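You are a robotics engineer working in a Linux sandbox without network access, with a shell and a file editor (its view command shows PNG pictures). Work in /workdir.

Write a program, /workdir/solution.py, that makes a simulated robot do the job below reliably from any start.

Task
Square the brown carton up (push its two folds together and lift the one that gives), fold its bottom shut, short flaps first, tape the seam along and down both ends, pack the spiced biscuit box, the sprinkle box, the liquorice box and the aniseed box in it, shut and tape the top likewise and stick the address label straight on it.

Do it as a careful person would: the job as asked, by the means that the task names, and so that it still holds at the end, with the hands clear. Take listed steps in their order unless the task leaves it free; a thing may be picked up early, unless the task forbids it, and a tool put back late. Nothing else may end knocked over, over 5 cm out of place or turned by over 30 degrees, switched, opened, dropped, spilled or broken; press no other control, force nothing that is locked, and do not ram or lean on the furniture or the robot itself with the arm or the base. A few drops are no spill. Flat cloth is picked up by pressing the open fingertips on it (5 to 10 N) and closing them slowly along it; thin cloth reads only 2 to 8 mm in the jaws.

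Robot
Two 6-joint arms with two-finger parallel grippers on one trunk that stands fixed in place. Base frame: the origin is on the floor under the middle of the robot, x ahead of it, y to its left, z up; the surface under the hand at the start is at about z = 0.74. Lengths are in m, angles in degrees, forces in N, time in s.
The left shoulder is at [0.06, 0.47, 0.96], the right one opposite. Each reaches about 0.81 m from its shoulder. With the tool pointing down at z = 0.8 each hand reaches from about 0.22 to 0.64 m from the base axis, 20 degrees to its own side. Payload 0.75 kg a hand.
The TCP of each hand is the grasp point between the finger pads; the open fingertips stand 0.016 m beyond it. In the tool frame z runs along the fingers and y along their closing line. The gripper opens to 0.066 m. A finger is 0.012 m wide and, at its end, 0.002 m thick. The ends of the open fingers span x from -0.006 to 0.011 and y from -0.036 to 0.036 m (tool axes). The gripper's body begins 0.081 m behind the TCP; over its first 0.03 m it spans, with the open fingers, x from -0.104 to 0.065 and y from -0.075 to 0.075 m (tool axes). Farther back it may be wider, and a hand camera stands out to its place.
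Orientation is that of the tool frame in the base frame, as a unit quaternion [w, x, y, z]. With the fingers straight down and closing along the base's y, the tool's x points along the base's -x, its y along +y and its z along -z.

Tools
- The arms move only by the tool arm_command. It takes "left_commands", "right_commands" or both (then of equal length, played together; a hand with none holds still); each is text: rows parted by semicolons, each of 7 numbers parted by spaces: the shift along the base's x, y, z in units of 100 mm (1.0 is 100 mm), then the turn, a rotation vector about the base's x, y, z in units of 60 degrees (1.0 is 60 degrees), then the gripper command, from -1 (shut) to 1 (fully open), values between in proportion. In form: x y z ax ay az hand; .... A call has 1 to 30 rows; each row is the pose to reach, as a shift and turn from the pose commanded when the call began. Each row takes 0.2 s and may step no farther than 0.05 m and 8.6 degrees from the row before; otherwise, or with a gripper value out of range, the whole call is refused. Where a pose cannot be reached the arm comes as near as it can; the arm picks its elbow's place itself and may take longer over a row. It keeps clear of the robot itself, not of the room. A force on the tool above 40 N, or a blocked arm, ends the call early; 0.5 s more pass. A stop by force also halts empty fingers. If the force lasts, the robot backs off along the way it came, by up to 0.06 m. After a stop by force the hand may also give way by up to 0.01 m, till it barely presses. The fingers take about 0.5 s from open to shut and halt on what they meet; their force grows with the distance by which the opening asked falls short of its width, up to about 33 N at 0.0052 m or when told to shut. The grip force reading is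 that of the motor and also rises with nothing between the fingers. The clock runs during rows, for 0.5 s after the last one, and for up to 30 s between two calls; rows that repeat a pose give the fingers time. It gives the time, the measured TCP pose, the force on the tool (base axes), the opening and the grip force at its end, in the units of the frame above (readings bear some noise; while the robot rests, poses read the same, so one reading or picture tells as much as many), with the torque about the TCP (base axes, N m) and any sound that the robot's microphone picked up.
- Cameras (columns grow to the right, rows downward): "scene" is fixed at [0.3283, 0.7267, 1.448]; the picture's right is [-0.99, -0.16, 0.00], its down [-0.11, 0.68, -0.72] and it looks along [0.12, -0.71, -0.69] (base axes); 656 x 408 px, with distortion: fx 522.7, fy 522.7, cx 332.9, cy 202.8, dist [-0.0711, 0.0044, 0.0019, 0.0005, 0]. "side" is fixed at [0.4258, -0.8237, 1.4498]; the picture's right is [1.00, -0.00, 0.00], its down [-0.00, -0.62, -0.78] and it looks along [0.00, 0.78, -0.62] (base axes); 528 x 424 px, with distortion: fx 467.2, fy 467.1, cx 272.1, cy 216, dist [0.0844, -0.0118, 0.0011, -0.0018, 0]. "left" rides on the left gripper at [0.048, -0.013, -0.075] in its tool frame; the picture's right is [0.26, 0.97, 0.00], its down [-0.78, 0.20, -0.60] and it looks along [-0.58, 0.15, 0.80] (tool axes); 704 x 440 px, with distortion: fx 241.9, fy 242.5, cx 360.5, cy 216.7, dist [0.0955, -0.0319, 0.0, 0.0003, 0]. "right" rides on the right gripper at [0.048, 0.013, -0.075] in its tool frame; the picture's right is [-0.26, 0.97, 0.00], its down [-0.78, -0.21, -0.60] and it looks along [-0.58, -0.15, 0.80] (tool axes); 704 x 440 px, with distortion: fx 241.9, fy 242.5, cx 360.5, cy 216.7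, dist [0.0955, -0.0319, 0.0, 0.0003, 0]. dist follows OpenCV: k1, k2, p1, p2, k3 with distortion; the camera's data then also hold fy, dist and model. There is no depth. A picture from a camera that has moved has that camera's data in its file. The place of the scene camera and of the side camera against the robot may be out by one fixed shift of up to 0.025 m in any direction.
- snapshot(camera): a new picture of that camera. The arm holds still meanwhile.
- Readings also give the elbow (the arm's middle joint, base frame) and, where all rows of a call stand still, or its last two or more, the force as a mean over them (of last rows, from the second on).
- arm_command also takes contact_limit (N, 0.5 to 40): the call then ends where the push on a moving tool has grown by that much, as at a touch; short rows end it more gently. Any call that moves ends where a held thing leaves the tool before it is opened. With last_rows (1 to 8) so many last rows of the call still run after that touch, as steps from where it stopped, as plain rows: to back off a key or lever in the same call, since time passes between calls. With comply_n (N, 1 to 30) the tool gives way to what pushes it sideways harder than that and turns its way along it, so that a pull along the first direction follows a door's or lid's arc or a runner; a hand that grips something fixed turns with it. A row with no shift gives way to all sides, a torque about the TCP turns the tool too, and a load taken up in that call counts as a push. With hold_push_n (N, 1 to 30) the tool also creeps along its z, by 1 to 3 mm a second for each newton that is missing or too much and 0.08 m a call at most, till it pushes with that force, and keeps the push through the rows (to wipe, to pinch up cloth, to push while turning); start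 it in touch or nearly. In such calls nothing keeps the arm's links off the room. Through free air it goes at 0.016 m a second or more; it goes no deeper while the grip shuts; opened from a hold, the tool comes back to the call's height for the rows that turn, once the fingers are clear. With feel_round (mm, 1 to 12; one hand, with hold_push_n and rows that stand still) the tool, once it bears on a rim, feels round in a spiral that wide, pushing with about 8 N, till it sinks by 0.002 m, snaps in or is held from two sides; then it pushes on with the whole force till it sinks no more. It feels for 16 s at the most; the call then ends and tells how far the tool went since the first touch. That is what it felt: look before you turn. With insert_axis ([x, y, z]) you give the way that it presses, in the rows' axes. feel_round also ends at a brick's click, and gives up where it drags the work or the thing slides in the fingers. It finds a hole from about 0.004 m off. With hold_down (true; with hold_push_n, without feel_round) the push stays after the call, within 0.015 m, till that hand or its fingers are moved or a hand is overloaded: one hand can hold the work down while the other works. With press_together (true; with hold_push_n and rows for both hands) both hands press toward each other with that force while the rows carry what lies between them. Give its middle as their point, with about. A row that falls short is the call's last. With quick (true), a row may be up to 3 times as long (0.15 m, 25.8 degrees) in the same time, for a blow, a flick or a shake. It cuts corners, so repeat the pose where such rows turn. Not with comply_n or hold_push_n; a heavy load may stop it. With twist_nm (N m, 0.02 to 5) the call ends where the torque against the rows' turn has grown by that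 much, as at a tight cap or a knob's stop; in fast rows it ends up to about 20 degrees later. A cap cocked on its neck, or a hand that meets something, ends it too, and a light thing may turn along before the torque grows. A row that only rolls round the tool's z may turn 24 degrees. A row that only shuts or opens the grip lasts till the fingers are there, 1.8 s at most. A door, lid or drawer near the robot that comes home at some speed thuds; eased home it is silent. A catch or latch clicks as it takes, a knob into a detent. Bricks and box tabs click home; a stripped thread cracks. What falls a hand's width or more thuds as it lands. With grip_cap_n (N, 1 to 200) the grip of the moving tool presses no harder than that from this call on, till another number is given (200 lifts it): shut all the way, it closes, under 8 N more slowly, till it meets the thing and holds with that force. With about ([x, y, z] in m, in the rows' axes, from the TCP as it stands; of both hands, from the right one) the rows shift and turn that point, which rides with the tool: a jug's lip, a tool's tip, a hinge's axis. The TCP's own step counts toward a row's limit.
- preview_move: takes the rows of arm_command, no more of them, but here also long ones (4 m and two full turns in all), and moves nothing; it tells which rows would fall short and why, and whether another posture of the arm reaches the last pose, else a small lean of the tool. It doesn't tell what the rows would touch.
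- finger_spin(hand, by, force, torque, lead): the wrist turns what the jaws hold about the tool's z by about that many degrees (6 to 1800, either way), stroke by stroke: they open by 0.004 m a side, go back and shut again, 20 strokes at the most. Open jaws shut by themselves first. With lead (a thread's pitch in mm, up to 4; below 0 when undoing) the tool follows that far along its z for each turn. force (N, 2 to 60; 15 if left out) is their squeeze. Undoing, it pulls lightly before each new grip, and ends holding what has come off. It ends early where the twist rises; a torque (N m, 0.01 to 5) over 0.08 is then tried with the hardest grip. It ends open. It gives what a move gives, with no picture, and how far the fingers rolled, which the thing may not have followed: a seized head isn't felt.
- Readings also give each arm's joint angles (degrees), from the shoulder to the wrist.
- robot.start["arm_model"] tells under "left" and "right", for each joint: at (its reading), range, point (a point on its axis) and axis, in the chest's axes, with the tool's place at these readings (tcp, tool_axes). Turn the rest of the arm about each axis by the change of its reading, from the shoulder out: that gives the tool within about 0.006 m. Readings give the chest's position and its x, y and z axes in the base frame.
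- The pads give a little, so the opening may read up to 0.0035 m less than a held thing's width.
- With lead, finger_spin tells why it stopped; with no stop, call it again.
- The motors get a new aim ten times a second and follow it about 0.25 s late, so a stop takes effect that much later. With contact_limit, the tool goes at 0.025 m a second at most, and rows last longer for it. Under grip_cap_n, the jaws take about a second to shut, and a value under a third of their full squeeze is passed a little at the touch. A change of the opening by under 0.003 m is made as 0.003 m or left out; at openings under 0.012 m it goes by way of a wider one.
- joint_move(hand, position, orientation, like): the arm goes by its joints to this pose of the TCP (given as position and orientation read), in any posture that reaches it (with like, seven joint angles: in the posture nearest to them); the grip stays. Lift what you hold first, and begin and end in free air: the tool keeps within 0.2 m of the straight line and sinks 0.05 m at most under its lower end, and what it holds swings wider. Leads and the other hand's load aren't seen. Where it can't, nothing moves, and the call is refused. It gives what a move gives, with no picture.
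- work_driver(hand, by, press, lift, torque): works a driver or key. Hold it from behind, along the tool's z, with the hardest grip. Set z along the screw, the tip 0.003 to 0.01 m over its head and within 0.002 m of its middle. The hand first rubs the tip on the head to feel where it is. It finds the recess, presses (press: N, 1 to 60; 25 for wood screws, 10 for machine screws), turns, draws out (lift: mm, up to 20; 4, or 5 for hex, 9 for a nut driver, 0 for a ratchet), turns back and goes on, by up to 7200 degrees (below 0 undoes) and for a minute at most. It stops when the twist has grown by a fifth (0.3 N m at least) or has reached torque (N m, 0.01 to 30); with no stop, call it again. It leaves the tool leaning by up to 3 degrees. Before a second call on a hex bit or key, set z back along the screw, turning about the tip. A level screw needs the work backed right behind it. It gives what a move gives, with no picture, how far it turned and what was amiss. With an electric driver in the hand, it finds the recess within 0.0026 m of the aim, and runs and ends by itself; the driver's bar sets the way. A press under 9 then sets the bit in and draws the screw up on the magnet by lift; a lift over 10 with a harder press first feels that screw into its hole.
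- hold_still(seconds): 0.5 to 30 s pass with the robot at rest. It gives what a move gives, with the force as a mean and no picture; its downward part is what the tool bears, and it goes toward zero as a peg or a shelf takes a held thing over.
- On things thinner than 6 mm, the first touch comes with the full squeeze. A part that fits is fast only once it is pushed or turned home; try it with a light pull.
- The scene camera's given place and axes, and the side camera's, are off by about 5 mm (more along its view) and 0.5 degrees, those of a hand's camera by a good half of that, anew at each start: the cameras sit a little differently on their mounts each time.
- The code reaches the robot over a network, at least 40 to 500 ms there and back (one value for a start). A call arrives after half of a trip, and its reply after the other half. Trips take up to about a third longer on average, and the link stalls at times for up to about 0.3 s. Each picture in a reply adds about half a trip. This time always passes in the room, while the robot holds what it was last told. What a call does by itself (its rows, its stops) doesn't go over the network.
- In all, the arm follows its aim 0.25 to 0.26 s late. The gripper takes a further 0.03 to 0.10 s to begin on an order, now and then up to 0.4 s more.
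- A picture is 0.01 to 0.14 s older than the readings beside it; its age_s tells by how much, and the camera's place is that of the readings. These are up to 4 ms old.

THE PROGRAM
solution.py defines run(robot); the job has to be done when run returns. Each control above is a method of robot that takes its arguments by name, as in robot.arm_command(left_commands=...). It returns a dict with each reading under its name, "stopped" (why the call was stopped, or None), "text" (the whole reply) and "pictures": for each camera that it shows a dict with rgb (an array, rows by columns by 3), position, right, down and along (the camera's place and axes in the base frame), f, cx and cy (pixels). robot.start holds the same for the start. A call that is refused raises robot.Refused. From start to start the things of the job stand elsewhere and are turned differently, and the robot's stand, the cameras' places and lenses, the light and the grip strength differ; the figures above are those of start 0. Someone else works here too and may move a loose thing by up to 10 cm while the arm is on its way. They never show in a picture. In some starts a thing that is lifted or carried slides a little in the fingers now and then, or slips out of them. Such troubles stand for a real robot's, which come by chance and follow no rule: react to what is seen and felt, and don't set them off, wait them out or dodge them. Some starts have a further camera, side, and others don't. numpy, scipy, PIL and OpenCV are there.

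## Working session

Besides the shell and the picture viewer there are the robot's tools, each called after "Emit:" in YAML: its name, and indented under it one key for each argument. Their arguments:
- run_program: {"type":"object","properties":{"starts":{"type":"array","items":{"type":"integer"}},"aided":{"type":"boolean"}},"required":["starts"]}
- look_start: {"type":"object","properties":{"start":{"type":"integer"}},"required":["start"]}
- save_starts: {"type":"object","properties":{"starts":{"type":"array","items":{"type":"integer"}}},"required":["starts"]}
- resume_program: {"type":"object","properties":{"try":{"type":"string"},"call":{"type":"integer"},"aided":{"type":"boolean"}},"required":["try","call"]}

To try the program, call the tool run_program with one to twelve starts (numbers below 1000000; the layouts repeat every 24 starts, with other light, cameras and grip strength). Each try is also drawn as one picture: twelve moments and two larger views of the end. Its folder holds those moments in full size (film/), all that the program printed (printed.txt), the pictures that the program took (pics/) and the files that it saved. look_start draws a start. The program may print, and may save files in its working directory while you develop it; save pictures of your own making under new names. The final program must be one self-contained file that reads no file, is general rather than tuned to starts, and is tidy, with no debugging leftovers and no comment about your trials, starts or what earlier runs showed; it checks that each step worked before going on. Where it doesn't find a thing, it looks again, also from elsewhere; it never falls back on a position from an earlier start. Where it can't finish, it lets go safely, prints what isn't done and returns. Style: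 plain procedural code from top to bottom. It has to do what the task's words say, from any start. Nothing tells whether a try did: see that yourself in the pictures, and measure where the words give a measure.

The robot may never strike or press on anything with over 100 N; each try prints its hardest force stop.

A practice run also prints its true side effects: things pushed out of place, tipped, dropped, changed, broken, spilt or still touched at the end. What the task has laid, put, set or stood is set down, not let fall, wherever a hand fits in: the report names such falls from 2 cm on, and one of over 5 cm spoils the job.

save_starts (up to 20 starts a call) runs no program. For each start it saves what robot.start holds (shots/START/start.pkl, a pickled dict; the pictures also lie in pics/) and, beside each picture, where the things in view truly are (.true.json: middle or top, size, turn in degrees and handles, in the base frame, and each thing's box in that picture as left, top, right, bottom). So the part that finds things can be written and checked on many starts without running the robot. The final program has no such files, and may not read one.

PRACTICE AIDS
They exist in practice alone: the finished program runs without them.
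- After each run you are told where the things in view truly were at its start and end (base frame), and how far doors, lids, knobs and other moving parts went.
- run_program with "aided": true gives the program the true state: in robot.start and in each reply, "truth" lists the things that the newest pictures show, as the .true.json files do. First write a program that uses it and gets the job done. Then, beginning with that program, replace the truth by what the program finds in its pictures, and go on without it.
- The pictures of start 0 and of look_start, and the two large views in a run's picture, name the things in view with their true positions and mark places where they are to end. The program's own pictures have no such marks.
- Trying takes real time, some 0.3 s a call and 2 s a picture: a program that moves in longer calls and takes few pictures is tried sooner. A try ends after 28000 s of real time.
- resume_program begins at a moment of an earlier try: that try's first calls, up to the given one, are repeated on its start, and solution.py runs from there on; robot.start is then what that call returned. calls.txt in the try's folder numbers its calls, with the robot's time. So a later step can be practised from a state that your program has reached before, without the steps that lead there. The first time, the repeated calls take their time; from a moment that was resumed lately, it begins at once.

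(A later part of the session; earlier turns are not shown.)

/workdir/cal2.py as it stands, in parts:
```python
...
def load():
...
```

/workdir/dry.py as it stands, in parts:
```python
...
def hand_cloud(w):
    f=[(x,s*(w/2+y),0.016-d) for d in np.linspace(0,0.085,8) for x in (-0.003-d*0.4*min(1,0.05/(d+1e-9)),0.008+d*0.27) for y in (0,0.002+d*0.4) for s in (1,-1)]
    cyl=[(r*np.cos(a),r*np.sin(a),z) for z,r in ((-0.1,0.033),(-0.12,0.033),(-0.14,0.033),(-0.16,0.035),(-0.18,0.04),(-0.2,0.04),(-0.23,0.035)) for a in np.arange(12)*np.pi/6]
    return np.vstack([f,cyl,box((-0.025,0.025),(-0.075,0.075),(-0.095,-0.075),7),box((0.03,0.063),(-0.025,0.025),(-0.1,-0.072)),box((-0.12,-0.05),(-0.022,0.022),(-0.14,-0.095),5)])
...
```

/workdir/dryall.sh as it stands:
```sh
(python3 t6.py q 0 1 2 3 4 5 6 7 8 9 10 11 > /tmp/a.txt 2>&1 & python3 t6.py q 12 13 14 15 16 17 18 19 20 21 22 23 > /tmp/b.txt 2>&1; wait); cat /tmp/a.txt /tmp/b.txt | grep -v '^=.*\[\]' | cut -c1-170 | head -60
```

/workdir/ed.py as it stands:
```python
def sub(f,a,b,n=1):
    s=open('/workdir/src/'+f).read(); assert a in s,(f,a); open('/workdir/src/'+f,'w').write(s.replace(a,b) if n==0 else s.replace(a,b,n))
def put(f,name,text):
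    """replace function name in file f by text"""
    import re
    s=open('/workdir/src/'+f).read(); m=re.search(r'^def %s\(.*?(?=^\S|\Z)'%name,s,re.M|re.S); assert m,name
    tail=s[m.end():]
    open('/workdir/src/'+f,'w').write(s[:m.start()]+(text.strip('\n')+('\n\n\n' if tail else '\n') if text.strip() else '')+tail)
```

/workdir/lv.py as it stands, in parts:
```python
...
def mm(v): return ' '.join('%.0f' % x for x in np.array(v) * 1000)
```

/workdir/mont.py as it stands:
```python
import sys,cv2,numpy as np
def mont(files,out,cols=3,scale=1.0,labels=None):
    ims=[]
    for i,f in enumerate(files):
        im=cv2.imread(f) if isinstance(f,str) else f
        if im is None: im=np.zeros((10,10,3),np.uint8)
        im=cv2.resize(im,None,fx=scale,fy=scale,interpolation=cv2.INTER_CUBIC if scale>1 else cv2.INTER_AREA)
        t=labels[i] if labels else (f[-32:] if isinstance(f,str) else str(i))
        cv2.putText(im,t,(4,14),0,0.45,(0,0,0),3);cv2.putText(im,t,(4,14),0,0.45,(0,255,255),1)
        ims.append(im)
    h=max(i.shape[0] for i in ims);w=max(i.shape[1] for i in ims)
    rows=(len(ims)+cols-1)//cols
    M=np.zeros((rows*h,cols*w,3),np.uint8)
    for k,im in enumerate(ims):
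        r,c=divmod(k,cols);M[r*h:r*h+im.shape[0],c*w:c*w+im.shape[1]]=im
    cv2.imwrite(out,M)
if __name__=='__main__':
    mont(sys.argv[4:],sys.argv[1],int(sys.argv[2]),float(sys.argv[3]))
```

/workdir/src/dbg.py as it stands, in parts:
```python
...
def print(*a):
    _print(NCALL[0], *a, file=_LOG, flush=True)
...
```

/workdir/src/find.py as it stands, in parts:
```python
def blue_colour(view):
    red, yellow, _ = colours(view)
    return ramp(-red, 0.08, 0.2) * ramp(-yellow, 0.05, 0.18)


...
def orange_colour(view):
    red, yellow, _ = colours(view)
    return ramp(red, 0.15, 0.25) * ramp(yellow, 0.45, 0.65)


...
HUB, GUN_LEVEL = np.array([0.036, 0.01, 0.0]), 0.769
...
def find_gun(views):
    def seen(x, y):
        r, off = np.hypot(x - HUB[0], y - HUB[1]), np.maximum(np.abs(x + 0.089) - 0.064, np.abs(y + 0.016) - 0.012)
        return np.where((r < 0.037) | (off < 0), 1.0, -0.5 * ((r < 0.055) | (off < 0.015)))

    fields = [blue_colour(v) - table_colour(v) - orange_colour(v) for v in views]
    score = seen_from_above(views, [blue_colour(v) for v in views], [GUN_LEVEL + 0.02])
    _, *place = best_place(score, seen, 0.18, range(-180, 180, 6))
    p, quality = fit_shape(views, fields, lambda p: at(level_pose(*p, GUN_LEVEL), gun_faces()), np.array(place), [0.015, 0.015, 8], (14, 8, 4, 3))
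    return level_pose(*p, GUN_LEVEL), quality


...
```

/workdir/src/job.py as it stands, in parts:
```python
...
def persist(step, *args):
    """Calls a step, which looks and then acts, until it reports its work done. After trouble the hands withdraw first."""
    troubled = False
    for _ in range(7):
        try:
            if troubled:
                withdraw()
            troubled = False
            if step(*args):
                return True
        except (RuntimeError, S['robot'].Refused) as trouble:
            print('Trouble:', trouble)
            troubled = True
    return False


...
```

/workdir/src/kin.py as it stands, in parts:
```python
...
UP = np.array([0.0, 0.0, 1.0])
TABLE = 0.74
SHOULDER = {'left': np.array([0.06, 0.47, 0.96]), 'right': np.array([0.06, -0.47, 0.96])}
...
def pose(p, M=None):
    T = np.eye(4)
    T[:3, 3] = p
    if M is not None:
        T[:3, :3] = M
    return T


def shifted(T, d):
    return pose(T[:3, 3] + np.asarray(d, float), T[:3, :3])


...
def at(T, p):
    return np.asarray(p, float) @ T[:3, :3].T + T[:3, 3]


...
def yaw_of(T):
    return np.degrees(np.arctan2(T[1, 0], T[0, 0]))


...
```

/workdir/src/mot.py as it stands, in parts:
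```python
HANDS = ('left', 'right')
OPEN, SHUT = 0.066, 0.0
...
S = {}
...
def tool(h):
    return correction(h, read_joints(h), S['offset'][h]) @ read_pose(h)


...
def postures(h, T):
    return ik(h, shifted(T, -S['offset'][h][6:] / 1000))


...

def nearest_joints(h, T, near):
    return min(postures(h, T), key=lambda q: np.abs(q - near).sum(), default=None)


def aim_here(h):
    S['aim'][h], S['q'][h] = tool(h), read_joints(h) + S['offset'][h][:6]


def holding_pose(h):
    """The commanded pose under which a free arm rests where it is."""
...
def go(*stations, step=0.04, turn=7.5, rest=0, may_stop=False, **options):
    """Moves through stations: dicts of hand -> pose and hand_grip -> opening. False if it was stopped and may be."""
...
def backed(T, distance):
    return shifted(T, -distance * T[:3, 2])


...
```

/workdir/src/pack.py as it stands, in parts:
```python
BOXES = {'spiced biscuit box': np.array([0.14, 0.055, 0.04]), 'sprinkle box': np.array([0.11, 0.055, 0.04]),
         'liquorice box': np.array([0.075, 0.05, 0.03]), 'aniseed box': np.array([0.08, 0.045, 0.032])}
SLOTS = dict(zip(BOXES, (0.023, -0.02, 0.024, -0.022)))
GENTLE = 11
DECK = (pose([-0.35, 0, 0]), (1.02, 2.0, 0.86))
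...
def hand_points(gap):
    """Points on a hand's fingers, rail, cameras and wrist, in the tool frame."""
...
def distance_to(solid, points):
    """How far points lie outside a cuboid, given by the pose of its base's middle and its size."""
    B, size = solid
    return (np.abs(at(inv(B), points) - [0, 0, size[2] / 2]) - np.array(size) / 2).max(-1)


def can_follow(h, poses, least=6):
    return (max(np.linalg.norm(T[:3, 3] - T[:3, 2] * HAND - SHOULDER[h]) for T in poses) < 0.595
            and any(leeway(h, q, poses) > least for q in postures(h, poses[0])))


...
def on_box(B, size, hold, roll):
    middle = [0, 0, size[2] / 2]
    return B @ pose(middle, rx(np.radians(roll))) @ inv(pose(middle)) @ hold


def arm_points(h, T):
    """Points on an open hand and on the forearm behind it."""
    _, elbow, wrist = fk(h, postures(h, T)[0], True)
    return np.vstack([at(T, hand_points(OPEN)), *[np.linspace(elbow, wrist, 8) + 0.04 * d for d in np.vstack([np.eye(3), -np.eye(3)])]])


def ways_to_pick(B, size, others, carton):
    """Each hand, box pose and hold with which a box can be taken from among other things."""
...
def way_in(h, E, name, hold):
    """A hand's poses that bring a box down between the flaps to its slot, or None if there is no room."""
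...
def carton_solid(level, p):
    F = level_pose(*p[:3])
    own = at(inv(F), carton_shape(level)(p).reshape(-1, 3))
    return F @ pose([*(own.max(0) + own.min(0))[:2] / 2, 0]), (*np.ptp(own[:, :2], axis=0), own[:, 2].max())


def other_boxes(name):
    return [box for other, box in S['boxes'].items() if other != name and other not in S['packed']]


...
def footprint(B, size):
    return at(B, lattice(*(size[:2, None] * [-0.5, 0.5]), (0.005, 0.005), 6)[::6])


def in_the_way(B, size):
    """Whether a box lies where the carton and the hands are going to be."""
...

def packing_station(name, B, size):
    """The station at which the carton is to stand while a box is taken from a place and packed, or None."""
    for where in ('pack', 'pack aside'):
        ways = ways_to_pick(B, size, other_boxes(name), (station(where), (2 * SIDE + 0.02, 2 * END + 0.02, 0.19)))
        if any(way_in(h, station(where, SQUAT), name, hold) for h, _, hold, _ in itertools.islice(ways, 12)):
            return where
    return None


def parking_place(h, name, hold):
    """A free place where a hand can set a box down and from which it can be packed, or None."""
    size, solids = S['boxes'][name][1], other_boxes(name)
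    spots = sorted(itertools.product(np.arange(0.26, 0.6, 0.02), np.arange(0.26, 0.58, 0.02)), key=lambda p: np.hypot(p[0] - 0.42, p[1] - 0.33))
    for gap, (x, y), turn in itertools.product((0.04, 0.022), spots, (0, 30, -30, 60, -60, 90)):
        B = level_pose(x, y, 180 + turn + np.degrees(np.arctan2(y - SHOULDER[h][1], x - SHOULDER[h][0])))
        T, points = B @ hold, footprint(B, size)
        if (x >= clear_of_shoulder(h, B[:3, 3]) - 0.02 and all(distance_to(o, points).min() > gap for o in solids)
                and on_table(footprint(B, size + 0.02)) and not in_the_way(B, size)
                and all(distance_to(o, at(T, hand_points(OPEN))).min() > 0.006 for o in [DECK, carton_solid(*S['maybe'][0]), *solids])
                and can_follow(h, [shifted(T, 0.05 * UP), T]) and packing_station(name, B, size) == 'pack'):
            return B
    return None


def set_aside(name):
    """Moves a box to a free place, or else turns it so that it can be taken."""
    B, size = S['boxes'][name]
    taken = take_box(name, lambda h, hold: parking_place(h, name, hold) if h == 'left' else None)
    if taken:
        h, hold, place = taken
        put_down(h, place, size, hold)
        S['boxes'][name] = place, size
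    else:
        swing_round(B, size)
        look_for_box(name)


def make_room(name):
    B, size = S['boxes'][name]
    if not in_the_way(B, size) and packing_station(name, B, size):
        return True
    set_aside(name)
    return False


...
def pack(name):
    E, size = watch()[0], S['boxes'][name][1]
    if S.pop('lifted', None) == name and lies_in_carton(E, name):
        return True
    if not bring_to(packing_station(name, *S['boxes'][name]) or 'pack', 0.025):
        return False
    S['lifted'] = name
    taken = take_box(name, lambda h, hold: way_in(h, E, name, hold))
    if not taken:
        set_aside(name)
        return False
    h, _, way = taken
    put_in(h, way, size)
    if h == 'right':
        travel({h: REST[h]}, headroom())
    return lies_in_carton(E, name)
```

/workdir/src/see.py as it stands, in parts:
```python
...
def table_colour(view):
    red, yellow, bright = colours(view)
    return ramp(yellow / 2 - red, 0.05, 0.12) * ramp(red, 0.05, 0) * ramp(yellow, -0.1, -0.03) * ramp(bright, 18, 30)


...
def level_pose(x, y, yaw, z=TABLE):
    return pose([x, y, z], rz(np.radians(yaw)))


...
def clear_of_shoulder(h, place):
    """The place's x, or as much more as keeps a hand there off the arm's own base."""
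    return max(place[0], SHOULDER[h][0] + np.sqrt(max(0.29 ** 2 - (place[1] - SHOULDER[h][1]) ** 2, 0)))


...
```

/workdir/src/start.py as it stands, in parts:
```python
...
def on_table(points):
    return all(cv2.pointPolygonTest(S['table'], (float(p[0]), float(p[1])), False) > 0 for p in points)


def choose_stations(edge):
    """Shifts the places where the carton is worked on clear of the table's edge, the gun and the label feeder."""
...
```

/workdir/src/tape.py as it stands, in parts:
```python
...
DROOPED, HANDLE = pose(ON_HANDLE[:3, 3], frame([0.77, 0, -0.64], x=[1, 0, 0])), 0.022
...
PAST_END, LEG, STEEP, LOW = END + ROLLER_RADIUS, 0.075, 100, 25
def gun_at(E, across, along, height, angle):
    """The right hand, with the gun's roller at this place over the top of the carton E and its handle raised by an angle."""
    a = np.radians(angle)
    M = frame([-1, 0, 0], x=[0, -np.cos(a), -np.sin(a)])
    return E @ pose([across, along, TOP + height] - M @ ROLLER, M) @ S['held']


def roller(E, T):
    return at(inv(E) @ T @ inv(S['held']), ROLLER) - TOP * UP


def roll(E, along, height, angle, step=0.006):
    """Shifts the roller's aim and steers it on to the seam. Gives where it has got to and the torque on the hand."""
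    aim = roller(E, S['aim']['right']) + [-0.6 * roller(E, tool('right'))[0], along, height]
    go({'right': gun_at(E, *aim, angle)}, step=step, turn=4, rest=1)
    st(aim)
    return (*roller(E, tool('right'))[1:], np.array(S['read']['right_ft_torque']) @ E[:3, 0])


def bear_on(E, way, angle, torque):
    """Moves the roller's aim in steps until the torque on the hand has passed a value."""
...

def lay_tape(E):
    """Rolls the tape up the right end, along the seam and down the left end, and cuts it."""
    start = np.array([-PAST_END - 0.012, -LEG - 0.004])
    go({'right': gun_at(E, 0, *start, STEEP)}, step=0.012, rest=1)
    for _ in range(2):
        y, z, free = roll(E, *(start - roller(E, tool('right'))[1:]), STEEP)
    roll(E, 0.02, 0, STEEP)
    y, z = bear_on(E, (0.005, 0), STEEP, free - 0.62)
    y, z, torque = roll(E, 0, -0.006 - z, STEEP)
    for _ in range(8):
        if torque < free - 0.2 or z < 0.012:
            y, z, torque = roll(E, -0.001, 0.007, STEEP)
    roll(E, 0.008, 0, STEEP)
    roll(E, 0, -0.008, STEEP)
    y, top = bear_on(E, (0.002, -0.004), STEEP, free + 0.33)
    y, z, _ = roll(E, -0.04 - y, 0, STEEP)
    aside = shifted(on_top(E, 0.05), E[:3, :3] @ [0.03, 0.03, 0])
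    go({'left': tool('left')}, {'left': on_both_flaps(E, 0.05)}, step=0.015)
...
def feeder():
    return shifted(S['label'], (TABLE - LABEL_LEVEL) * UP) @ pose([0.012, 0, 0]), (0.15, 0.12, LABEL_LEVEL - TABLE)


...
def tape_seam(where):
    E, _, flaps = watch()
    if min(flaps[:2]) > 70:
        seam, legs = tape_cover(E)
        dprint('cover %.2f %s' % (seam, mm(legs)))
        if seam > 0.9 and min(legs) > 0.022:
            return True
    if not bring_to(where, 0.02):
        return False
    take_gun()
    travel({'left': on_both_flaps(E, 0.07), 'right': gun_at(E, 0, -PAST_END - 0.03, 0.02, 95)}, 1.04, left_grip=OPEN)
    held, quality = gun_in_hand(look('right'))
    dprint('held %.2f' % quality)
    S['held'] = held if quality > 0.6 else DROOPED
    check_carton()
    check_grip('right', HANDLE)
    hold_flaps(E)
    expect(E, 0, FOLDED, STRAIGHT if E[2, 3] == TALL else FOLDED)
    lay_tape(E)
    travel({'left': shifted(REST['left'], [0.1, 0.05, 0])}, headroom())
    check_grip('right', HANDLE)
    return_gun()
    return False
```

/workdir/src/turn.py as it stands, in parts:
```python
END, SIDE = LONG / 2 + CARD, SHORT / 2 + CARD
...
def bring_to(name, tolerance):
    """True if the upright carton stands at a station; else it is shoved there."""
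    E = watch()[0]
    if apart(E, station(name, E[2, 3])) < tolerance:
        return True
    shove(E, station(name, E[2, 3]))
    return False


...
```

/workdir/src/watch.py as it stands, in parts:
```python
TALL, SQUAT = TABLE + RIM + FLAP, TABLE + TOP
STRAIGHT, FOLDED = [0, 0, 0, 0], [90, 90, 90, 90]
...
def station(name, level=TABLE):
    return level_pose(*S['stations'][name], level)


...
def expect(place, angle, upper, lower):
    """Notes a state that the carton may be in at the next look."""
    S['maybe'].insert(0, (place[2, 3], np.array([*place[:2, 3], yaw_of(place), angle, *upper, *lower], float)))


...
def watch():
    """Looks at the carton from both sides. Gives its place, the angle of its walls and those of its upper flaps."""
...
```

View /workdir/v/a.png

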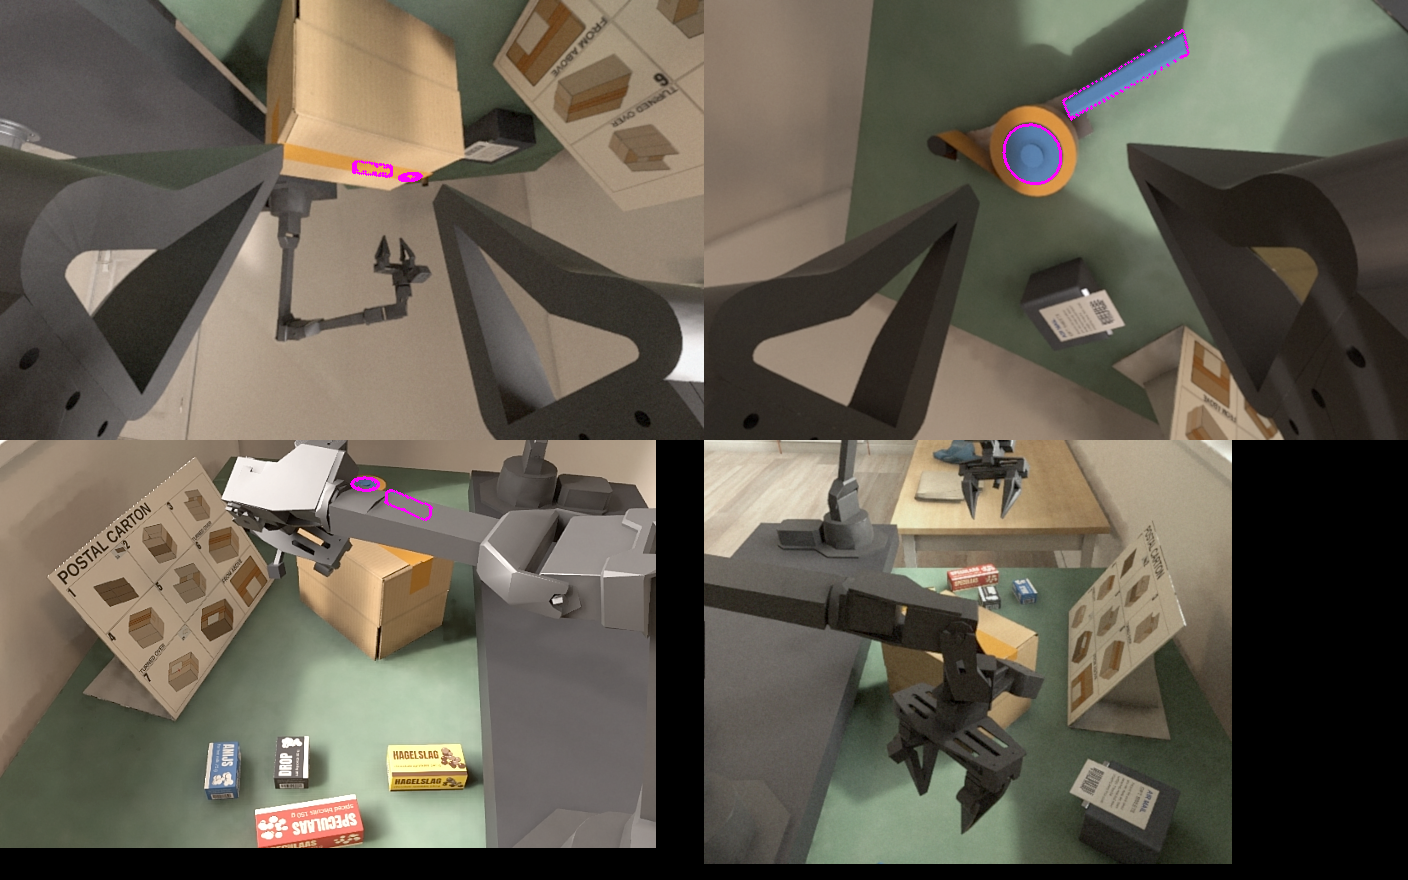

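```bash
cd /workdir && cat > t14.py <<'E'
import glob,re
for f in sorted(glob.glob('runs/*/log.txt')):
    L=[l.rstrip() for l in open(f) if re.match(r'\d+    \. -?\d+ -?\d+ -?\d+ \|',l)]
    for i in range(1,len(L)-1):
        a=[int(x) for x in L[i-1].split('|')[0].split()[2:]];b=[int(x) for x in L[i].split('|')[0].split()[2:]]
        if a[1]<-90 and b[1]<-90 and a[2]<-40 and b[2]-a[2]>30:
            print(f[5:-8],re.sub(r'\| \d+ -\d+ F','F',L[i-1].split('.',1)[1]),'>>',re.sub(r'\| \d+ -\d+ F','F',L[i].split('|',1)[1]))
E
python3 t14.py | tail -32 | cut -c1-170; grep -h "cover" runs/*/log.txt | cut -c1-30 | tail
```

```text
103_start1  7 -107 -73 | -0 -131 -84 | 2 -138 -88 F-2 M-0.83 >>  0 -130 -8 | -1 -139 -13 F-7 M-0.71 rip, rip
103_start1  7 -114 -73 | -0 -135 -84 | 2 -140 -86 F-6 M-0.67 rip >>  -2 -133 -9 | 1 -138 -12 F-8 M-0.72 rip, snap, rip, rip
103_start18  8 -108 -73 | -1 -133 -82 | 2 -138 -84 F-4 M-0.73 >>  -2 -131 -11 | 2 -138 -14 F-8 M-0.72 rip, rip
103_start2  5 -111 -76 | -0 -134 -85 | 11 -138 -85 F-5 M-0.65 >>  -2 -132 -11 | 10 -138 -12 F-9 M-0.69 rip, rip
103_start2  7 -113 -80 | -1 -135 -84 | 9 -138 -85 F-6 M-0.71 rip >>  0 -133 -10 | 13 -138 -11 F-8 M-0.82 rip, snap, rip, rip
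112_start0  4 -110 -74 | -1 -133 -83 | -3 -135 -87 F-4 M-0.59 >>  -2 -131 -10 | -2 -137 -16 F-8 M-0.66 rip, rip
117_start0  4 -117 -70 | -2 -136 -80 | -3 -137 -82 F-4 M-0.59 >>  -2 -135 -10 | -3 -137 -14 F-9 M-0.52
326   cover 1.00 45 15 | C[328
365   cover 1.00 45 20 | C[328
404   cover 1.00 45 20 | C[328
443   cover 1.00 45 20 | C[328
472   cover 1.00 45 15 | C[328
```

```bash
cd /workdir && cat > e.py <<'E'
from ed import *
sub('find.py',"blue_colour(v) - table_colour(v) - orange_colour(v) for v in views]","blue_colour(v) - table_colour(v) - orange_colour(v) * (v['camera'] == 'right') for v in views]")
sub('tape.py',"""    start = np.array([-PAST_END - 0.012, -LEG - 0.004])
    go({'right': gun_at(E, 0, *start, STEEP)}, step=0.012, rest=1)
    for _ in range(2):
        y, z, free = roll(E, *(start - roller(E, tool('right'))[1:]), STEEP)
    roll(E, 0.02, 0, STEEP)
    y, z = bear_on(E, (0.005, 0), STEEP, free - 0.62)
    y, z, torque = roll(E, 0, -0.006 - z, STEEP)
""","""    free = start_tape(E)
    y, z, torque = roll(E, 0, -0.006 - roller(E, tool('right'))[2], STEEP)
""")
sub('tape.py',"def lay_tape(E):",'''def start_tape(E):
    """Presses the tape on the right end and rolls upward till it is heard to come off the roll. Gives the torque in free air."""
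    start = np.array([-PAST_END - 0.012, -LEG - 0.004])
    for push in (0.7, 0.85, 1.0):
        go({'right': gun_at(E, 0, *start, STEEP)}, step=0.012, rest=1)
        for _ in range(2):
            free = roll(E, *(start - roller(E, tool('right'))[1:]), STEEP)[2]
        roll(E, 0.02, 0, STEEP)
        bear_on(E, (0.004, 0), STEEP, free - push)
        roll(E, 0, 0.05, STEEP)
        if 'rip' in str(S['read'].get('heard')):
            break
    return free


def lay_tape(E):''')
sub('tape.py',"""    E, _, flaps = watch()
    if min(flaps[:2]) > 70:
""","""    E = watch()[0]
    if S.get('taped') == where:
""")
sub('tape.py',"    lay_tape(E)\n    travel","    S['taped'] = where\n    lay_tape(E)\n    travel")
E
python3 e.py; cat src/turn.py src/label.py src/start.py
```

```text
END, SIDE = LONG / 2 + CARD, SHORT / 2 + CARD


def on_corners(E, gap, tilt=58):
    """Both hands with open fingers astride two opposite upright edges of the carton E."""
    goals, t = {}, np.radians(tilt)
    for h in HANDS:
        out = -MIRROR[h] * unit([1, 1, 0])
        M = frame(-out * np.cos(t) - UP * np.sin(t), x=-UP)
        corner = -MIRROR[h] * np.array([SIDE, END, 0]) + 0.005 * UP
        goals[h] = E @ pose(corner + out * (gap - OPEN / 2) - M @ [-0.003, 0, 0.016], M)
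    return goals


def shove(E, goal):
    """Slides the carton from E to a goal."""
    way = [on_corners(between(E, goal, s), -0.003) for s in np.linspace(0, 1, 7)]
    travel(on_corners(E, 0.05), E[2, 3] + 0.15, {h: [s[h] for s in way] for h in HANDS}, left_grip=OPEN, right_grip=OPEN)
    settle(on_corners(E, 0.05), 0.003)
    check_carton()
    expect(goal, 0, *S['maybe'][0][1][4:].reshape(2, 4))
    go(on_corners(E, 0.015), dict(way[0], step=0.007), rest=1)
    dprint('caged')
    go(*way[1:], step=0.015, turn=6, rest=2)
    dprint('shoved')
    go(dict(on_corners(goal, 0.015), step=0.007), on_corners(goal, 0.05))


def pinching(F, tilt, gap):
    """Both hands with open fingertips end-on at the end walls of a carton, on the y axis of F."""
    goals, t = {}, np.radians(tilt)
    for h in HANDS:
        M = frame(-OUT[h] * np.cos(t) - UP * np.sin(t), x=-UP)
        goals[h] = F @ pose(OUT[h] * (END + gap) - M @ [0, 0, 0.016], M)
    return goals


def rolled(place, angle, lift=0.0):
    """The carton over a place on the table, rolled by an angle from standing on its bottom."""
    M = ry(np.radians(angle))
    corners = np.array([(x, 0, z) for x in (-SIDE, SIDE) for z in (-TOP, RIM + FLAP)]) @ M.T
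    return place @ pose([-corners[:, 0].mean(), 0, lift - corners[:, 2].min()], M)


def quarter_roll(start, end, first, last, point, outcome):
    """Pinches the carton at a point of its end walls and rolls it from one angle and place to another."""
    way = []
    for s in np.linspace(0, 1, 13):
        angle = first + (last - first) * np.clip(1.2 * s - 0.1, 0, 1)
        C = rolled(between(start, end, s), angle, np.interp(s, [0, 0.1, 0.85, 1], [0, 0.03, 0.03, -0.002]))
        way.append((C @ pose(point, ry(np.radians(-last))), np.interp(s, [0.5, 1], [0, 15])))
    stations = [pinching(*w, -0.018) for w in way]
    travel(pinching(*way[0], 0.03), 1.0, {h: [s[h] for s in stations] for h in HANDS}, left_grip=0.056, right_grip=0.056)
    settle(pinching(*way[0], 0.03), 0.003)
    check_carton()
    expect(*outcome)
    go(pinching(*way[0], 0.01), dict(stations[0], step=0.007), rest=1)
    dprint('pinched')
    go(*stations[1:], step=0.015, turn=6, rest=2)
    dprint('carried')
    go(dict(pinching(way[-1][0], 20, 0.008), step=0.007), pinching(way[-1][0], 25, 0.035))


def bring_to(name, tolerance):
    """True if the upright carton stands at a station; else it is shoved there."""
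    E = watch()[0]
    if apart(E, station(name, E[2, 3])) < tolerance:
        return True
    shove(E, station(name, E[2, 3]))
    return False


def turn_over():
    """Rolls the carton from its top flaps on to its side, and from there on to its taped bottom."""
    E, goal = watch()[0], station('pack')
    start = shifted(E, (TABLE - E[2, 3]) * UP)
    if E[2, 3] == TALL and bring_to('turn', 0.025):
        quarter_roll(start, goal, 180, 90, [-0.035, 0, -0.005], (goal @ pose([(TOP - RIM - FLAP) / 2, 0, 0]), 90, FOLDED, STRAIGHT))
    elif E[2, 3] == TABLE:
        quarter_roll(start @ pose([(RIM + FLAP - TOP) / 2, 0, 0]), goal, 90, 0, [-0.045, 0, 0.032], (station('pack', SQUAT), 0, STRAIGHT, FOLDED))
    return E[2, 3] == SQUAT


LABEL, LABEL_LEVEL, NIP, SLANT = np.array([0.114, 0.076]), 0.815, 0.013, 35


def on_label(L, along, up):
    """The right hand pointing along the label L, its fingertips one over the other at a place from the label's free end."""
    M = ry(np.radians(SLANT)) @ frame([1, 0, 0], x=[0, 1, 0])
    return L @ pose([along - LABEL[0] / 2, 0, up] - M @ [0.0025, 0, 0.016], M)


def dabbing(h, L, along, across, up):
    """A hand's shut fingertips at a place on the label L."""
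    M = rz(-np.pi / 2) @ leaning(h, 35 if h == 'left' else 10)
    return L @ pose([along, across, up] - M @ [0.008, 0, 0.016], M)


def take_label():
    """Looks at the label, nips its free end and draws it off the feeder."""
    for _ in range(3):
        before = S['label']
        travel({'right': sighting('right', at(before, [-0.1, 0, 0.16]), before[:3, 3], 20)}, 0.92, right_grip=OPEN)
        L, quality = fit_label([look('right')], LABEL_LEVEL, before[:3, 3], yaw_of(before) + np.arange(-12, 13, 4))
        dprint('label %.2f' % quality)
        S['label'] = L if quality > 0.55 else search('label', find_label, before[:3, 3])[0]
        if apart(S['label'], before) < 0.025:
            break
    L = S['label']
    start, T = on_label(L, NIP - 0.035, 0.004), on_label(L, NIP, 0)
    travel({'right': shifted(start, 0.05 * UP)}, 0.87, {'right': [start, T]}, right_grip=0.026)
    for goal in (start, T):
        go({'right': goal}, step=0.01, rest=1)
        settle({'right': goal})
    go({'right': on_label(L, 0.0175, 0.0143), 'right_grip': SHUT, 'rows': 2}, rest=3)
    S['carried']['right'] = lambda: True, lambda: None
    go({'right': on_label(L, -0.0145, 0.075)}, step=0.015, rest=1)


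def label_in_hand():
    """Whether the right hand's camera sees white paper before the shut fingertips."""
    view = look('right')
    view['T'] = inv(view['tool']) @ view['read'] @ small_pose(S['mount']['right'])
    paper = sample(grey_colour(view) * (whiteness(view) > 0.4), project(view, lattice((-0.02, 0.02), (-0.005, 0.005), (0.026, 0.036), 9).reshape(9, 81, 3)))
    dprint('paper %.2f' % paper.max(1).mean())
    return paper.max(1).mean() > 0.25


def label_lies_on(G):
    """Whether the last look at the carton showed the label, straight, near the place G."""
    L, quality = fit_label(S['views'], G[2, 3], G[:3, 3], yaw_of(G) + np.arange(-12, 13, 4))
    dprint('lies %.2f %s %.1f' % (quality, mm(at(inv(G), L[:3, 3])[:2]), yaw_of(inv(G) @ L)))
    return quality > 0.6 and abs(yaw_of(inv(G) @ L)) < 8


def stick_label():
    """Lays the label down, far end first, on the near half of the top and dabs it on all over."""
    G = watch()[0] @ pose([-0.042, 0, TOP], rz(np.pi / 2))
    if 'right' not in S['carried']:
        if S.get('labelled') and label_lies_on(G):
            return True
        if not bring_to('label', 0.03):
            return False
        take_label()
    travel({'right': on_label(G, 0.0405, 0.1)}, 0.94)
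    if not label_in_hand():
        del S['carried']['right']
        raise RuntimeError('the label is not in the fingers')
    check_carton()
    go({'right': on_label(G, 0.0405, 0.085)}, rest=1)
    settle({'right': on_label(G, 0.0405, 0.085)})
    travel({'left': dabbing('left', G, 0.14, 0, 0.04)}, 0.95, {'left': [dabbing('left', G, 0.03, 0, 0)]}, left_grip=SHUT)
    go({'right': on_label(G, 0.0405, 0.069)}, step=0.005, rest=1)
    S['labelled'] = True
    del S['carried']['right']
    arc = [(np.interp(a, [8.5, 43], [0.0975, 0.1005]), np.radians(a)) for a in (38, 32, 26, 20, 14, 8.5)]
    go(*[{'right': on_label(G, LABEL[0] - r * np.cos(a), r * np.sin(a))} for r, a in arc], step=0.005, rest=1)
    go({'left': dabbing('left', G, 0.03, 0, 0.03), 'step': 0.03}, {'left': dabbing('left', G, 0.03, 0, 0.004)}, step=0.008, rest=1)
    press_down('left', dabbing('left', G, 0.03, 0, -0.01), 8)
    go({'right_grip': 0.012, 'rows': 3}, {'right': on_label(G, -0.0185, 0.0203)}, step=0.006, rest=1)
    go({'right': on_label(G, -0.025, 0.06), 'left': dabbing('left', G, 0.03, 0, 0.03)}, step=0.02)
    travel({'left': REST['left'], 'right': dabbing('right', G, 0.042, 0.02, 0.03)}, 0.92, right_grip=SHUT)
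    for along, across in itertools.product((0.042, 0, -0.042), (0.02, -0.02)):
        go(*[{'right': dabbing('right', G, along, across, up), 'rows': 2} for up in (0.015, -0.012, -0.012, 0.015)], step=0.014)
    return False


def survey():
    """Calibrates arms and cameras on the flat carton and finds the other things."""
    travel(REST, 0.95)
    views = look_round()
    place = find_flat_carton(views)
    if place is None:
        travel(dict(overlook(np.array([0.45, y, TABLE])) for y in (0.1, -0.1)), 0.95)
        views += look_round()
        place = find_flat_carton(views)
    if place is None:
        raise RuntimeError('the flat carton is not to be seen')
    middle = at(level_pose(*place), [0, -SHORT / 2, 0])
    for left, right in zip(*[survey_poses(h, middle, 7) for h in HANDS]):
        travel({'left': left, 'right': right}, 0.92)
        views += [look(h) for h in HANDS]
    C, S['offset'], S['mount'], agree = calibrate(views, place)
    dprint('agree %s' % agree)
    for h in HANDS:
        aim_here(h)
    S['maybe'] = []
    expect(C, 2, STRAIGHT, STRAIGHT)
    travel(dict(overlook(np.array([0.5, y, TABLE])) for y in (0.3, -0.38)), 0.95)
    check_carton()
    views += look_round()
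    for v in views:
        v['T'] = camera_pose(v, S['offset'].get(v['camera']), S['mount'][v['camera']])
    take_stock(views)
    return True


def take_stock(views):
    """Notes where the table and the things are, and shifts the stations clear of its edge, the gun and the feeder."""
    green = (np.max([from_above(v, table_colour(v), TABLE) for v in views], 0) > 0.5).astype(np.uint8)
    _, parts = cv2.connectedComponents(cv2.morphologyEx(green, cv2.MORPH_OPEN, np.ones((5, 5), np.uint8)))
    top = parts == np.bincount(parts[parts > 0]).argmax()
    S['table'] = cv2.convexHull(np.column_stack([MAP_X[top], MAP_Y[top]]).astype(np.float32))
    S['boxes'], S['packed'], S['held'] = {}, [], DROOPED
    for name in BOXES:
        *found, quality = find_box(views, name)
        S['boxes'][name] = found if quality > 0.7 else search(name, lambda views: find_box(views, name), [0.45, 0.25])
    for what, find, near in (('tape gun', find_gun, [0.42, -0.42]), ('label', find_label, [0.64, -0.35])):
        found, quality = find(views)
        S[what] = found if quality > 0.68 else search(what, find, near)[0]
    S['gun home'] = S['tape gun']
    edge = min([x for x in MAP_X[0] if on_table([(x, -0.15), (x, 0.05)])] + [0.32])
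    choose_stations(edge)


def on_table(points):
    return all(cv2.pointPolygonTest(S['table'], (float(p[0]), float(p[1])), False) > 0 for p in points)


def choose_stations(edge):
    """Shifts the places where the carton is worked on clear of the table's edge, the gun and the label feeder."""
    S['shift'] = np.array([max(edge - 0.25, 0), np.clip(at(S['tape gun'], HUB)[1] + 0.34, 0, 0.07), 0])
    S['stations'] = {name: np.add(place, S['shift']) for name, place in STATIONS.items()}
    for y in np.arange(S['shift'][1], 0.1, 0.01):
        S['stations']['tape top'] = np.add(STATIONS['tape top'], [S['shift'][0] + 0.12 * y, y, 150 * y])
        if y == S['shift'][1]:
            S['stations']['tape bottom'] = S['stations']['tape top']
        gun = gun_at(station('tape top', SQUAT), 0, -PAST_END - 0.02, -LEG, STEEP) @ inv(S['held'])
        if distance_to(feeder(), at(gun, gun_points())).min() > 0.012:
            break
```

```bash
cd /workdir && cat > t15.py <<'E'
from lv import *
W=pickle.load(open('world.pkl','rb'))
for s in W:
    w=W[s]
    print(s,'C',mm(w['C'][:2,3]),'%.0f'%yaw_of(w['C']),'|',' '.join('(%s %.0f)'%(mm(B[:2,3]),yaw_of(B)) for B in w['B'].values()),'| G',mm(w['G'][:2,3]),'%.0f'%yaw_of(w['G']),'L',mm(w['L'][:2,3]),'%.0f'%yaw_of(w['L']),'e%.0f'%(1000*w['edge']))
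E
python3 t15.py; python3 t6.py q 9
```

```text
0 C 339 -108 2 | (395 128 179) (260 277 -170) (460 296 -80) (536 37 128) | G 357 -540 -21 L 635 -374 -33 e120
1 C 443 -25 0 | (308 314 -50) (504 273 -170) (554 166 -30) (280 123 32) | G 412 -384 0 L 705 -366 12 e140
2 C 400 -65 0 | (401 118 16) (431 268 179) (598 -80 -176) (613 228 -121) | G 409 -493 -10 L 615 -420 0 e190
3 C 400 -60 2 | (321 332 136) (588 234 -176) (504 333 80) (418 187 37) | G 414 -456 3 L 663 -327 11 e180
4 C 350 15 24 | (279 335 45) (412 250 66) (548 125 92) (567 337 -142) | G 366 -365 -1 L 588 -298 -8 e150
5 C 377 -22 8 | (276 294 -112) (422 207 96) (418 416 61) (536 168 174) | G 373 -407 -3 L 596 -334 -13 e160
6 C 322 48 -8 | (506 245 -179) (309 271 72) (542 146 156) (576 388 -8) | G 377 -416 -1 L 606 -348 -20 e140
7 C 496 -112 -5 | (430 342 -55) (399 182 -74) (640 105 -92) (625 239 71) | G 541 -518 -12 L 771 -378 -4 e296
8 C 391 -21 -11 | (254 337 173) (400 193 94) (532 165 99) (564 299 118) | G 358 -486 -3 L 581 -330 16 e140
9 C 400 85 0 | (409 431 -92) (404 282 164) (595 325 17) (593 -20 51) | G 409 -343 -10 L 615 -270 0 e160
10 C 400 85 0 | (282 305 -71) (386 375 -77) (621 199 -86) (569 295 80) | G 409 -343 -10 L 615 -270 0 e212
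11 C 362 106 9 | (388 316 8) (542 435 -15) (653 115 -112) (574 249 3) | G 444 -300 -10 L 676 -270 4 e240
12 C 286 -36 0 | (284 355 -101) (309 180 111) (524 142 -66) (502 4 -58) | G 350 -400 -14 L 641 -363 -21 e140
13 C 380 -70 10 | (239 242 -103) (375 140 -68) (385 295 22) (539 220 34) | G 378 -461 -27 L 627 -367 -21 e150
14 C 371 51 -4 | (307 262 -134) (384 405 147) (488 270 -97) (583 103 -134) | G 407 -356 -12 L 629 -337 12 e210
15 C 405 13 13 | (343 317 86) (541 359 -97) (639 -77 131) (596 95 -77) | G 396 -373 -9 L 713 -361 -7 e190
16 C 353 138 3 | (319 356 107) (485 371 137) (636 464 47) (625 261 -112) | G 421 -301 14 L 683 -199 -33 e200
17 C 462 -78 1 | (634 261 125) (310 336 -88) (403 325 63) (653 92 -172) | G 466 -451 -11 L 665 -370 0 e260
18 C 450 35 0 | (371 256 163) (468 392 17) (609 355 0) (637 107 -41) | G 473 -386 -12 L 665 -320 0 e268
19 C 413 -62 15 | (373 236 71) (585 264 -99) (498 144 -94) (606 133 -164) | G 384 -469 -8 L 725 -326 -27 e190
20 C 333 -134 16 | (302 122 -84) (522 244 131) (451 105 -174) (645 -85 -157) | G 417 -536 1 L 648 -446 -20 e200
21 C 315 9 -9 | (248 309 88) (342 218 107) (471 274 111) (523 135 73) | G 397 -443 -12 L 673 -388 15 e145
22 C 400 85 0 | (254 381 89) (440 242 -178) (594 269 -152) (532 417 -171) | G 409 -343 -10 L 615 -270 0 e210
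23 C 365 -104 -11 | (316 98 169) (349 218 91) (579 62 67) (458 170 147) | G 359 -493 -10 L 565 -420 0 e150
  FAIL make room round the aniseed box
 the aniseed box calls 30 rows 189 hand-hand 96 | l lim 31 q5 95 reach 70 table 374 deck 176 | r lim 2 q5 15 reach 25 table 27 deck 135 |
DRY: right unreachable/jump call 93 row 1 [ 0.4   -0.216  0.951] [ 37.  -5. 134.  80.   7.  70.] [ 37.  -5. 134.  -3.  -0. 154.]
 the aniseed box calls 9 rows 94 hand-hand 204 | l lim 41 q5 77 reach 67 table 267 deck 154 | r lim 2 q5 15 reach 25 table 27 deck 134 |
= 9 ['nudge', 'nudge', 'nudge', 'nudge', 'nudge', 'nudge']
```

```bash
cd /workdir && cat > t15.py <<'E'
from lv import *
W=pickle.load(open('world.pkl','rb'))
w=W[9]
S.update(offset={h:np.zeros(9) for h in HANDS},boxes={n:(B,BOXES[n]) for n,B in w['B'].items()},packed=[],maybe=[],label=w['L'],held=DROOPED)
S['tape gun']=w['G']
expect(w['C'],2,STRAIGHT,STRAIGHT);choose_stations(w['edge']);print(S['stations'])
name='aniseed box';B,size=S['boxes'][name]
for where in ('pack','pack aside'):
    n=0
    for h,F,hold,roll in itertools.islice(ways_to_pick(B,size,other_boxes(name),(station(where),(2*SIDE+0.02,2*END+0.02,0.19))),14):
        print(where,h,round(np.degrees(np.arccos(-hold[2,2]))),roll,mm(hold[:3,3]),way_in(h,station(where,SQUAT),name,hold) is not None)
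for h,F,hold,roll in itertools.islice(ways_to_pick(B,size,other_boxes(name),(pose([0,1,0]),(.1,.1,.1))),14):
    T=on_box(F,size,hold,roll)
    print('free',h,round(np.degrees(np.arccos(-hold[2,2]))),roll,mm(hold[:3,3]),[mm([distance_to((station(where),(2*SIDE+0.02,2*END+0.02,0.19)),arm_points(h,A)).min() for A in (T,backed(T,0.09))]) for where in ('pack','pack aside')],[way_in(h,station(where,SQUAT),name,hold) is not None for where in ('pack','pack aside')])
E
python3 t15.py
```

```text
{'flat': array([0.37 , 0.051, 0.   ]), 'open': array([ 0.35 , -0.094,  0.   ]), 'fold': array([ 0.35 , -0.099, 16.   ]), 'tape top': array([ 0.393, -0.029, 58.59 ]), 'label': array([ 0.38 , -0.059, 20.   ]), 'turn': array([ 0.38 , -0.019,  0.   ]), 'pack': array([0.37 , 0.031, 0.   ]), 'pack aside': array([0.355, 0.081, 8.   ]), 'tape bottom': array([ 0.385, -0.099, 48.09 ])}
pack aside right 50 -10 1 0 24 False
pack aside right 35 -10 23 0 26 False
pack aside right 40 -10 23 0 25 False
pack aside right 45 -10 23 0 24 False
pack aside right 50 -10 23 0 24 False
free right 40 0 1 0 25 ['9 -21', '12 7'] [False, False]
free right 45 0 1 0 24 ['11 -21', '9 13'] [False, False]
free right 50 0 1 0 24 ['10 -21', '6 18'] [False, False]
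free right 30 0 23 0 26 ['8 -18', '7 7'] [True, True]
free right 35 0 23 0 26 ['4 -21', '7 11'] [False, False]
free right 40 0 23 0 25 ['1 -21', '6 19'] [False, False]
free right 40 10 1 0 25 ['-7 -36', '5 -12'] [False, False]
free right 45 0 23 0 24 ['-2 -21', '6 24'] [False, False]
free right 45 10 1 0 24 ['-6 -36', '3 -5'] [False, False]
free right 50 0 23 0 24 ['-4 -21', '7 28'] [False, False]
free right 50 -10 1 0 24 ['17 -8', '13 32'] [False, False]
free right 30 10 23 0 26 ['-10 -36', '-2 -13'] [True, True]
free right 35 -10 23 0 26 ['15 -4', '15 32'] [False, False]
free right 35 10 23 0 26 ['-6 -39', '-1 -9'] [False, False]
```

```bash
cd /workdir && cat > e.py <<'E'
from ed import *
put('pack.py','other_boxes','''
def other_things(name):
    """The cuboids round the tape gun, the label feeder and the other boxes that are still to be packed."""
    gun = shifted(S['tape gun'], (TABLE - GUN_LEVEL) * UP), (0.31, 0.13, 0.058)
    return [gun, feeder()] + [box for other, box in S['boxes'].items() if other != name and other not in S['packed']]
''')
sub('pack.py','other_boxes(','other_things(',0)
put('pack.py','packing_station','''
def ways_beside(where, name, B, size):
    """The first few ways to take a box while the open carton stands at a station."""
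    return itertools.islice(ways_to_pick(B, size, other_things(name), (station(where), (2 * SIDE + 0.02, 2 * END + 0.02, 0.19))), 12)


def packing_station(name, B, size):
    """The station at which the carton is to stand while a box is taken from a place and packed, or None."""
    for where in ('pack', 'pack aside'):
        if any(way_in(h, station(where, SQUAT), name, hold) for h, _, hold, _ in ways_beside(where, name, B, size)):
            return where
    return None
''')
put('pack.py','parking_place','''
def parking_place(h, name, hold):
    """A free place where a hand can set a box down and from which it can be packed, or None. The right side is free only while packing."""
    size, solids, (xs, ys, best) = S['boxes'][name][1], other_things(name), PARKING[h]
    if h == 'right' and S['maybe'][0][0] != SQUAT:
        return None
    spots = sorted(itertools.product(np.arange(*xs, 0.02), np.arange(*ys, 0.02)), key=lambda p: np.linalg.norm(np.subtract(p, best)))
    for gap, (x, y), turn in itertools.product((0.04, 0.022), spots, (0, 30, -30, 60, -60, 90)):
        B = level_pose(x, y, 180 + turn + np.degrees(np.arctan2(y - SHOULDER[h][1], x - SHOULDER[h][0])))
        T, points = B @ hold, footprint(B, size)
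        if (x >= clear_of_shoulder(h, B[:3, 3]) - 0.02 and all(distance_to(o, points).min() > gap for o in solids)
                and on_table(footprint(B, size + 0.02)) and (h == 'right' or not in_the_way(B, size))
                and all(distance_to(o, at(T, hand_points(OPEN))).min() > 0.006 for o in [DECK, carton_solid(*S['maybe'][0]), *solids])
                and can_follow(h, [shifted(T, 0.05 * UP), T]) and packing_station(name, B, size) == 'pack'):
            return B
    return None
''')
sub('pack.py',"GENTLE = 11","PARKING = {'left': ((0.26, 0.6), (0.26, 0.58), (0.42, 0.33)), 'right': ((0.38, 0.56), (-0.3, -0.15), (0.44, -0.2))}\nGENTLE = 11")
sub('pack.py',"parking_place(h, name, hold) if h == 'left' else None)","parking_place(h, name, hold))")
sub('pack.py',"""    if not in_the_way(B, size) and packing_station(name, B, size):
        return True""","""    if not in_the_way(B, size) and (packing_station(name, B, size) or any(h == 'right' for h, *_ in ways_beside('pack aside', name, B, size))):
        return True""")
sub('pack.py',"""    E, size = watch()[0], S['boxes'][name][1]""","""    E, (B, size) = watch()[0], S['boxes'][name]""")
sub('pack.py',"""packing_station(name, *S['boxes'][name]) or 'pack', 0.025)""","""packing_station(name, B, size) or ('pack' if B[1, 3] > 0.05 else 'pack aside'), 0.025)""")
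sub('job.py','range(7)','range(12)')
E
python3 e.py; bash dryall.sh
```

```text
= 0 ['slide 60 0', 'slide -59 12']
= 1 ['slide -3 9']
= 2 ['slide 20 0', 'aside', 'slide -21 12']
tape the bottom calls 50 rows 545 hand-hand 41 | l lim 28 q5 37 reach 40 table 172 deck 103 | r lim 2 q5 16 reach 16 table 22 deck 30 |
= 3 ['slide 11 -14']
DRY: right unreachable/jump call 93 row 19 [ 0.375 -0.27   0.905] [ 32.  -6. 143.  68.   7.  78.] [ 32.  -6. 143. 158.   0.  -8.]
= 4 ['slide 20 10', 'slide -23 2']
= 5 ['slide 40 10', 'slide -42 -1']
= 6 ['slide 40 10', 'slide -43 2']
he liquorice box calls 17 rows 121 hand-hand 198 | l lim 1 q5 0 reach 39 table 27 deck 59 | r lim 47 q5 79 reach 135 table 308 deck 191 |
re the carton up calls 25 rows 290 hand-hand 137 | l lim 2 q5 31 reach 12 table 3 deck 136 | r lim 13 q5 33 reach 18 table 47 deck 160 |
 the carton over calls 24 rows 421 hand-hand 143 | l lim 8 q5 0 reach 3 table 42 deck 141 | r lim 18 q5 0 reach 23 table 42 deck 80 |
= 7 ['nudge']
= 8 ['slide 70 0', 'slide -65 -11']
DRY: right unreachable/jump call 63 row 1 [ 0.4   -0.216  0.951] [ 37.  -5. 134.  80.   7.  70.] [ 37.  -5. 134.   1.  -0. 149.]
= 9 ['aside']
DRY: right unreachable/jump call 63 row 1 [ 0.4   -0.216  0.951] [ 37.  -5. 134.  80.   7.  70.] [ 37.  -5. 134.   1.  -0. 149.]
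= 11 ['nudge']
= 12 ['slide 30 10', 'slide -30 -1']
tape the bottom calls 46 rows 408 hand-hand 41 | l lim 28 q5 37 reach 40 table 172 deck 103 | r lim 3 q5 22 reach 16 table 22 deck 17 |
= 13 ['slide 3 12']
= 14 ['nudge']
he liquorice box calls 6 rows 47 hand-hand 161 | l lim 31 q5 95 reach 70 table 374 deck 176 | r lim 1 q5 5 reach 21 table 27 deck 155 |
DRY: right unreachable/jump call 252 row 29 [ 0.399 -0.24   0.94 ] [ 34.  -6. 136.  75.   7.  66.] [ 34.  -6. 136.   5.  -0. 135.]
DRY: right unreachable/jump call 253 row 0 [ 0.415 -0.258  0.945] [ 34.  -6. 136.   5.  -0. 135.] [ 34.  -6. 136.  75.  -7.  65.]
= 15 ['nudge', 'aside']
re the carton up calls 21 rows 262 hand-hand 109 | l lim 22 q5 22 reach 131 table 10 deck 98 | r lim 5 q5 27 reach 3 table 50 deck 115 |
ick the label on calls 38 rows 334 hand-hand 64 | l lim 28 q5 17 reach 110 table 91 deck 75 | r lim 3 q5 1 reach 3 table 61 deck 78 |
 the aniseed box calls 17 rows 118 hand-hand 159 | l lim 3 q5 1 reach 25 table 19 deck 103 | r lim 47 q5 79 reach 135 table 308 deck 191 |
= 17 ['nudge']
DRY: right unreachable/jump call 258 row 21 [ 0.483 -0.343  0.98 ] [ 17.  -6. 130.  67.  -7.   3.] [ 17.  -5. 130. -14.  -0.  87.]
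DRY: right unreachable/jump call 288 row 21 [ 0.483 -0.343  0.98 ] [ 17.  -6. 130.  67.  -7.   3.] [ 17.  -5. 130.  -4.  -0.  78.]
DRY: right unreachable/jump call 312 row 6 [ 0.574 -0.236  0.96 ] [ 24.  17. 106.  87.  -7.   3.] [ 24.  17. 106.  -2.  -0.  95.]
DRY: right unreachable/jump call 328 row 14 [ 0.734 -0.157  1.009] [25. 46. 58. 67.  7. 27.] [ 25.  46.  58. -13.  -0. 104.]
ick the label on calls 37 rows 315 hand-hand 64 | l lim 27 q5 21 reach 92 table 90 deck 80 | r lim 13 q5 0 reach 4 table 61 deck 78 |
= 19 ['slide 40 10', 'aside', 'slide -41 2']
re the carton up calls 26 rows 294 hand-hand 137 | l lim 23 q5 7 reach 41 table -0 deck 47 | r lim 21 q5 28 reach 43 table 44 deck 123 |
DRY: right unreachable/jump call 93 row 20 [ 0.423 -0.369  0.904] [ 16.  -5. 142.  70.   7.  77.] [ 16.  -5. 142. 155.   0. -12.]
= 21 ['slide 20 0', 'slide -21 9']
DRY: right unreachable/jump call 74 row 1 [ 0.4   -0.216  0.951] [ 37.  -5. 134.  80.   7.  70.] [ 37.  -5. 134.   1.  -0. 149.]
re the carton up calls 25 rows 292 hand-hand 137 | l lim 18 q5 26 reach 57 table 3 deck 122 | r lim 20 q5 18 reach 43 table 47 deck 74 |
= 23 ['nudge', 'slide 60 -50', 'slide -56 39']
```

```bash
cd /workdir && cat > e.py <<'E'
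from ed import *
put('mot.py','nearest_joints','''
def nearest_joints(h, T, near):
    """The joint angles for a pose that lie nearest to given ones, or None. A straight wrist keeps the roll that it has."""
    q = min(postures(h, T), key=lambda q: np.abs(q - near).sum(), default=None)
    if q is not None and abs(q[4]) < 1:
        roll = near[3] - q[3]
        q[3:] = near[3], q[4] * np.cos(np.radians(roll)), (q[5] - roll + 180) % 360 - 180
    return q
''')
E
python3 e.py; grep -n "ik(\|jump" dry.py
```

```text
37:                c=ik(h,T);q0=s.q[h]+SAG*levers(h,s.q[h]);q=min(c,key=lambda q:np.abs(q-q0).sum(),default=None)
39:                    bad or print('DRY: %s unreachable/jump call %d row %d'%(h,s.n,k),T[:3,3],q0.round(),None if q is None else q.round());bad='out of reach'
```

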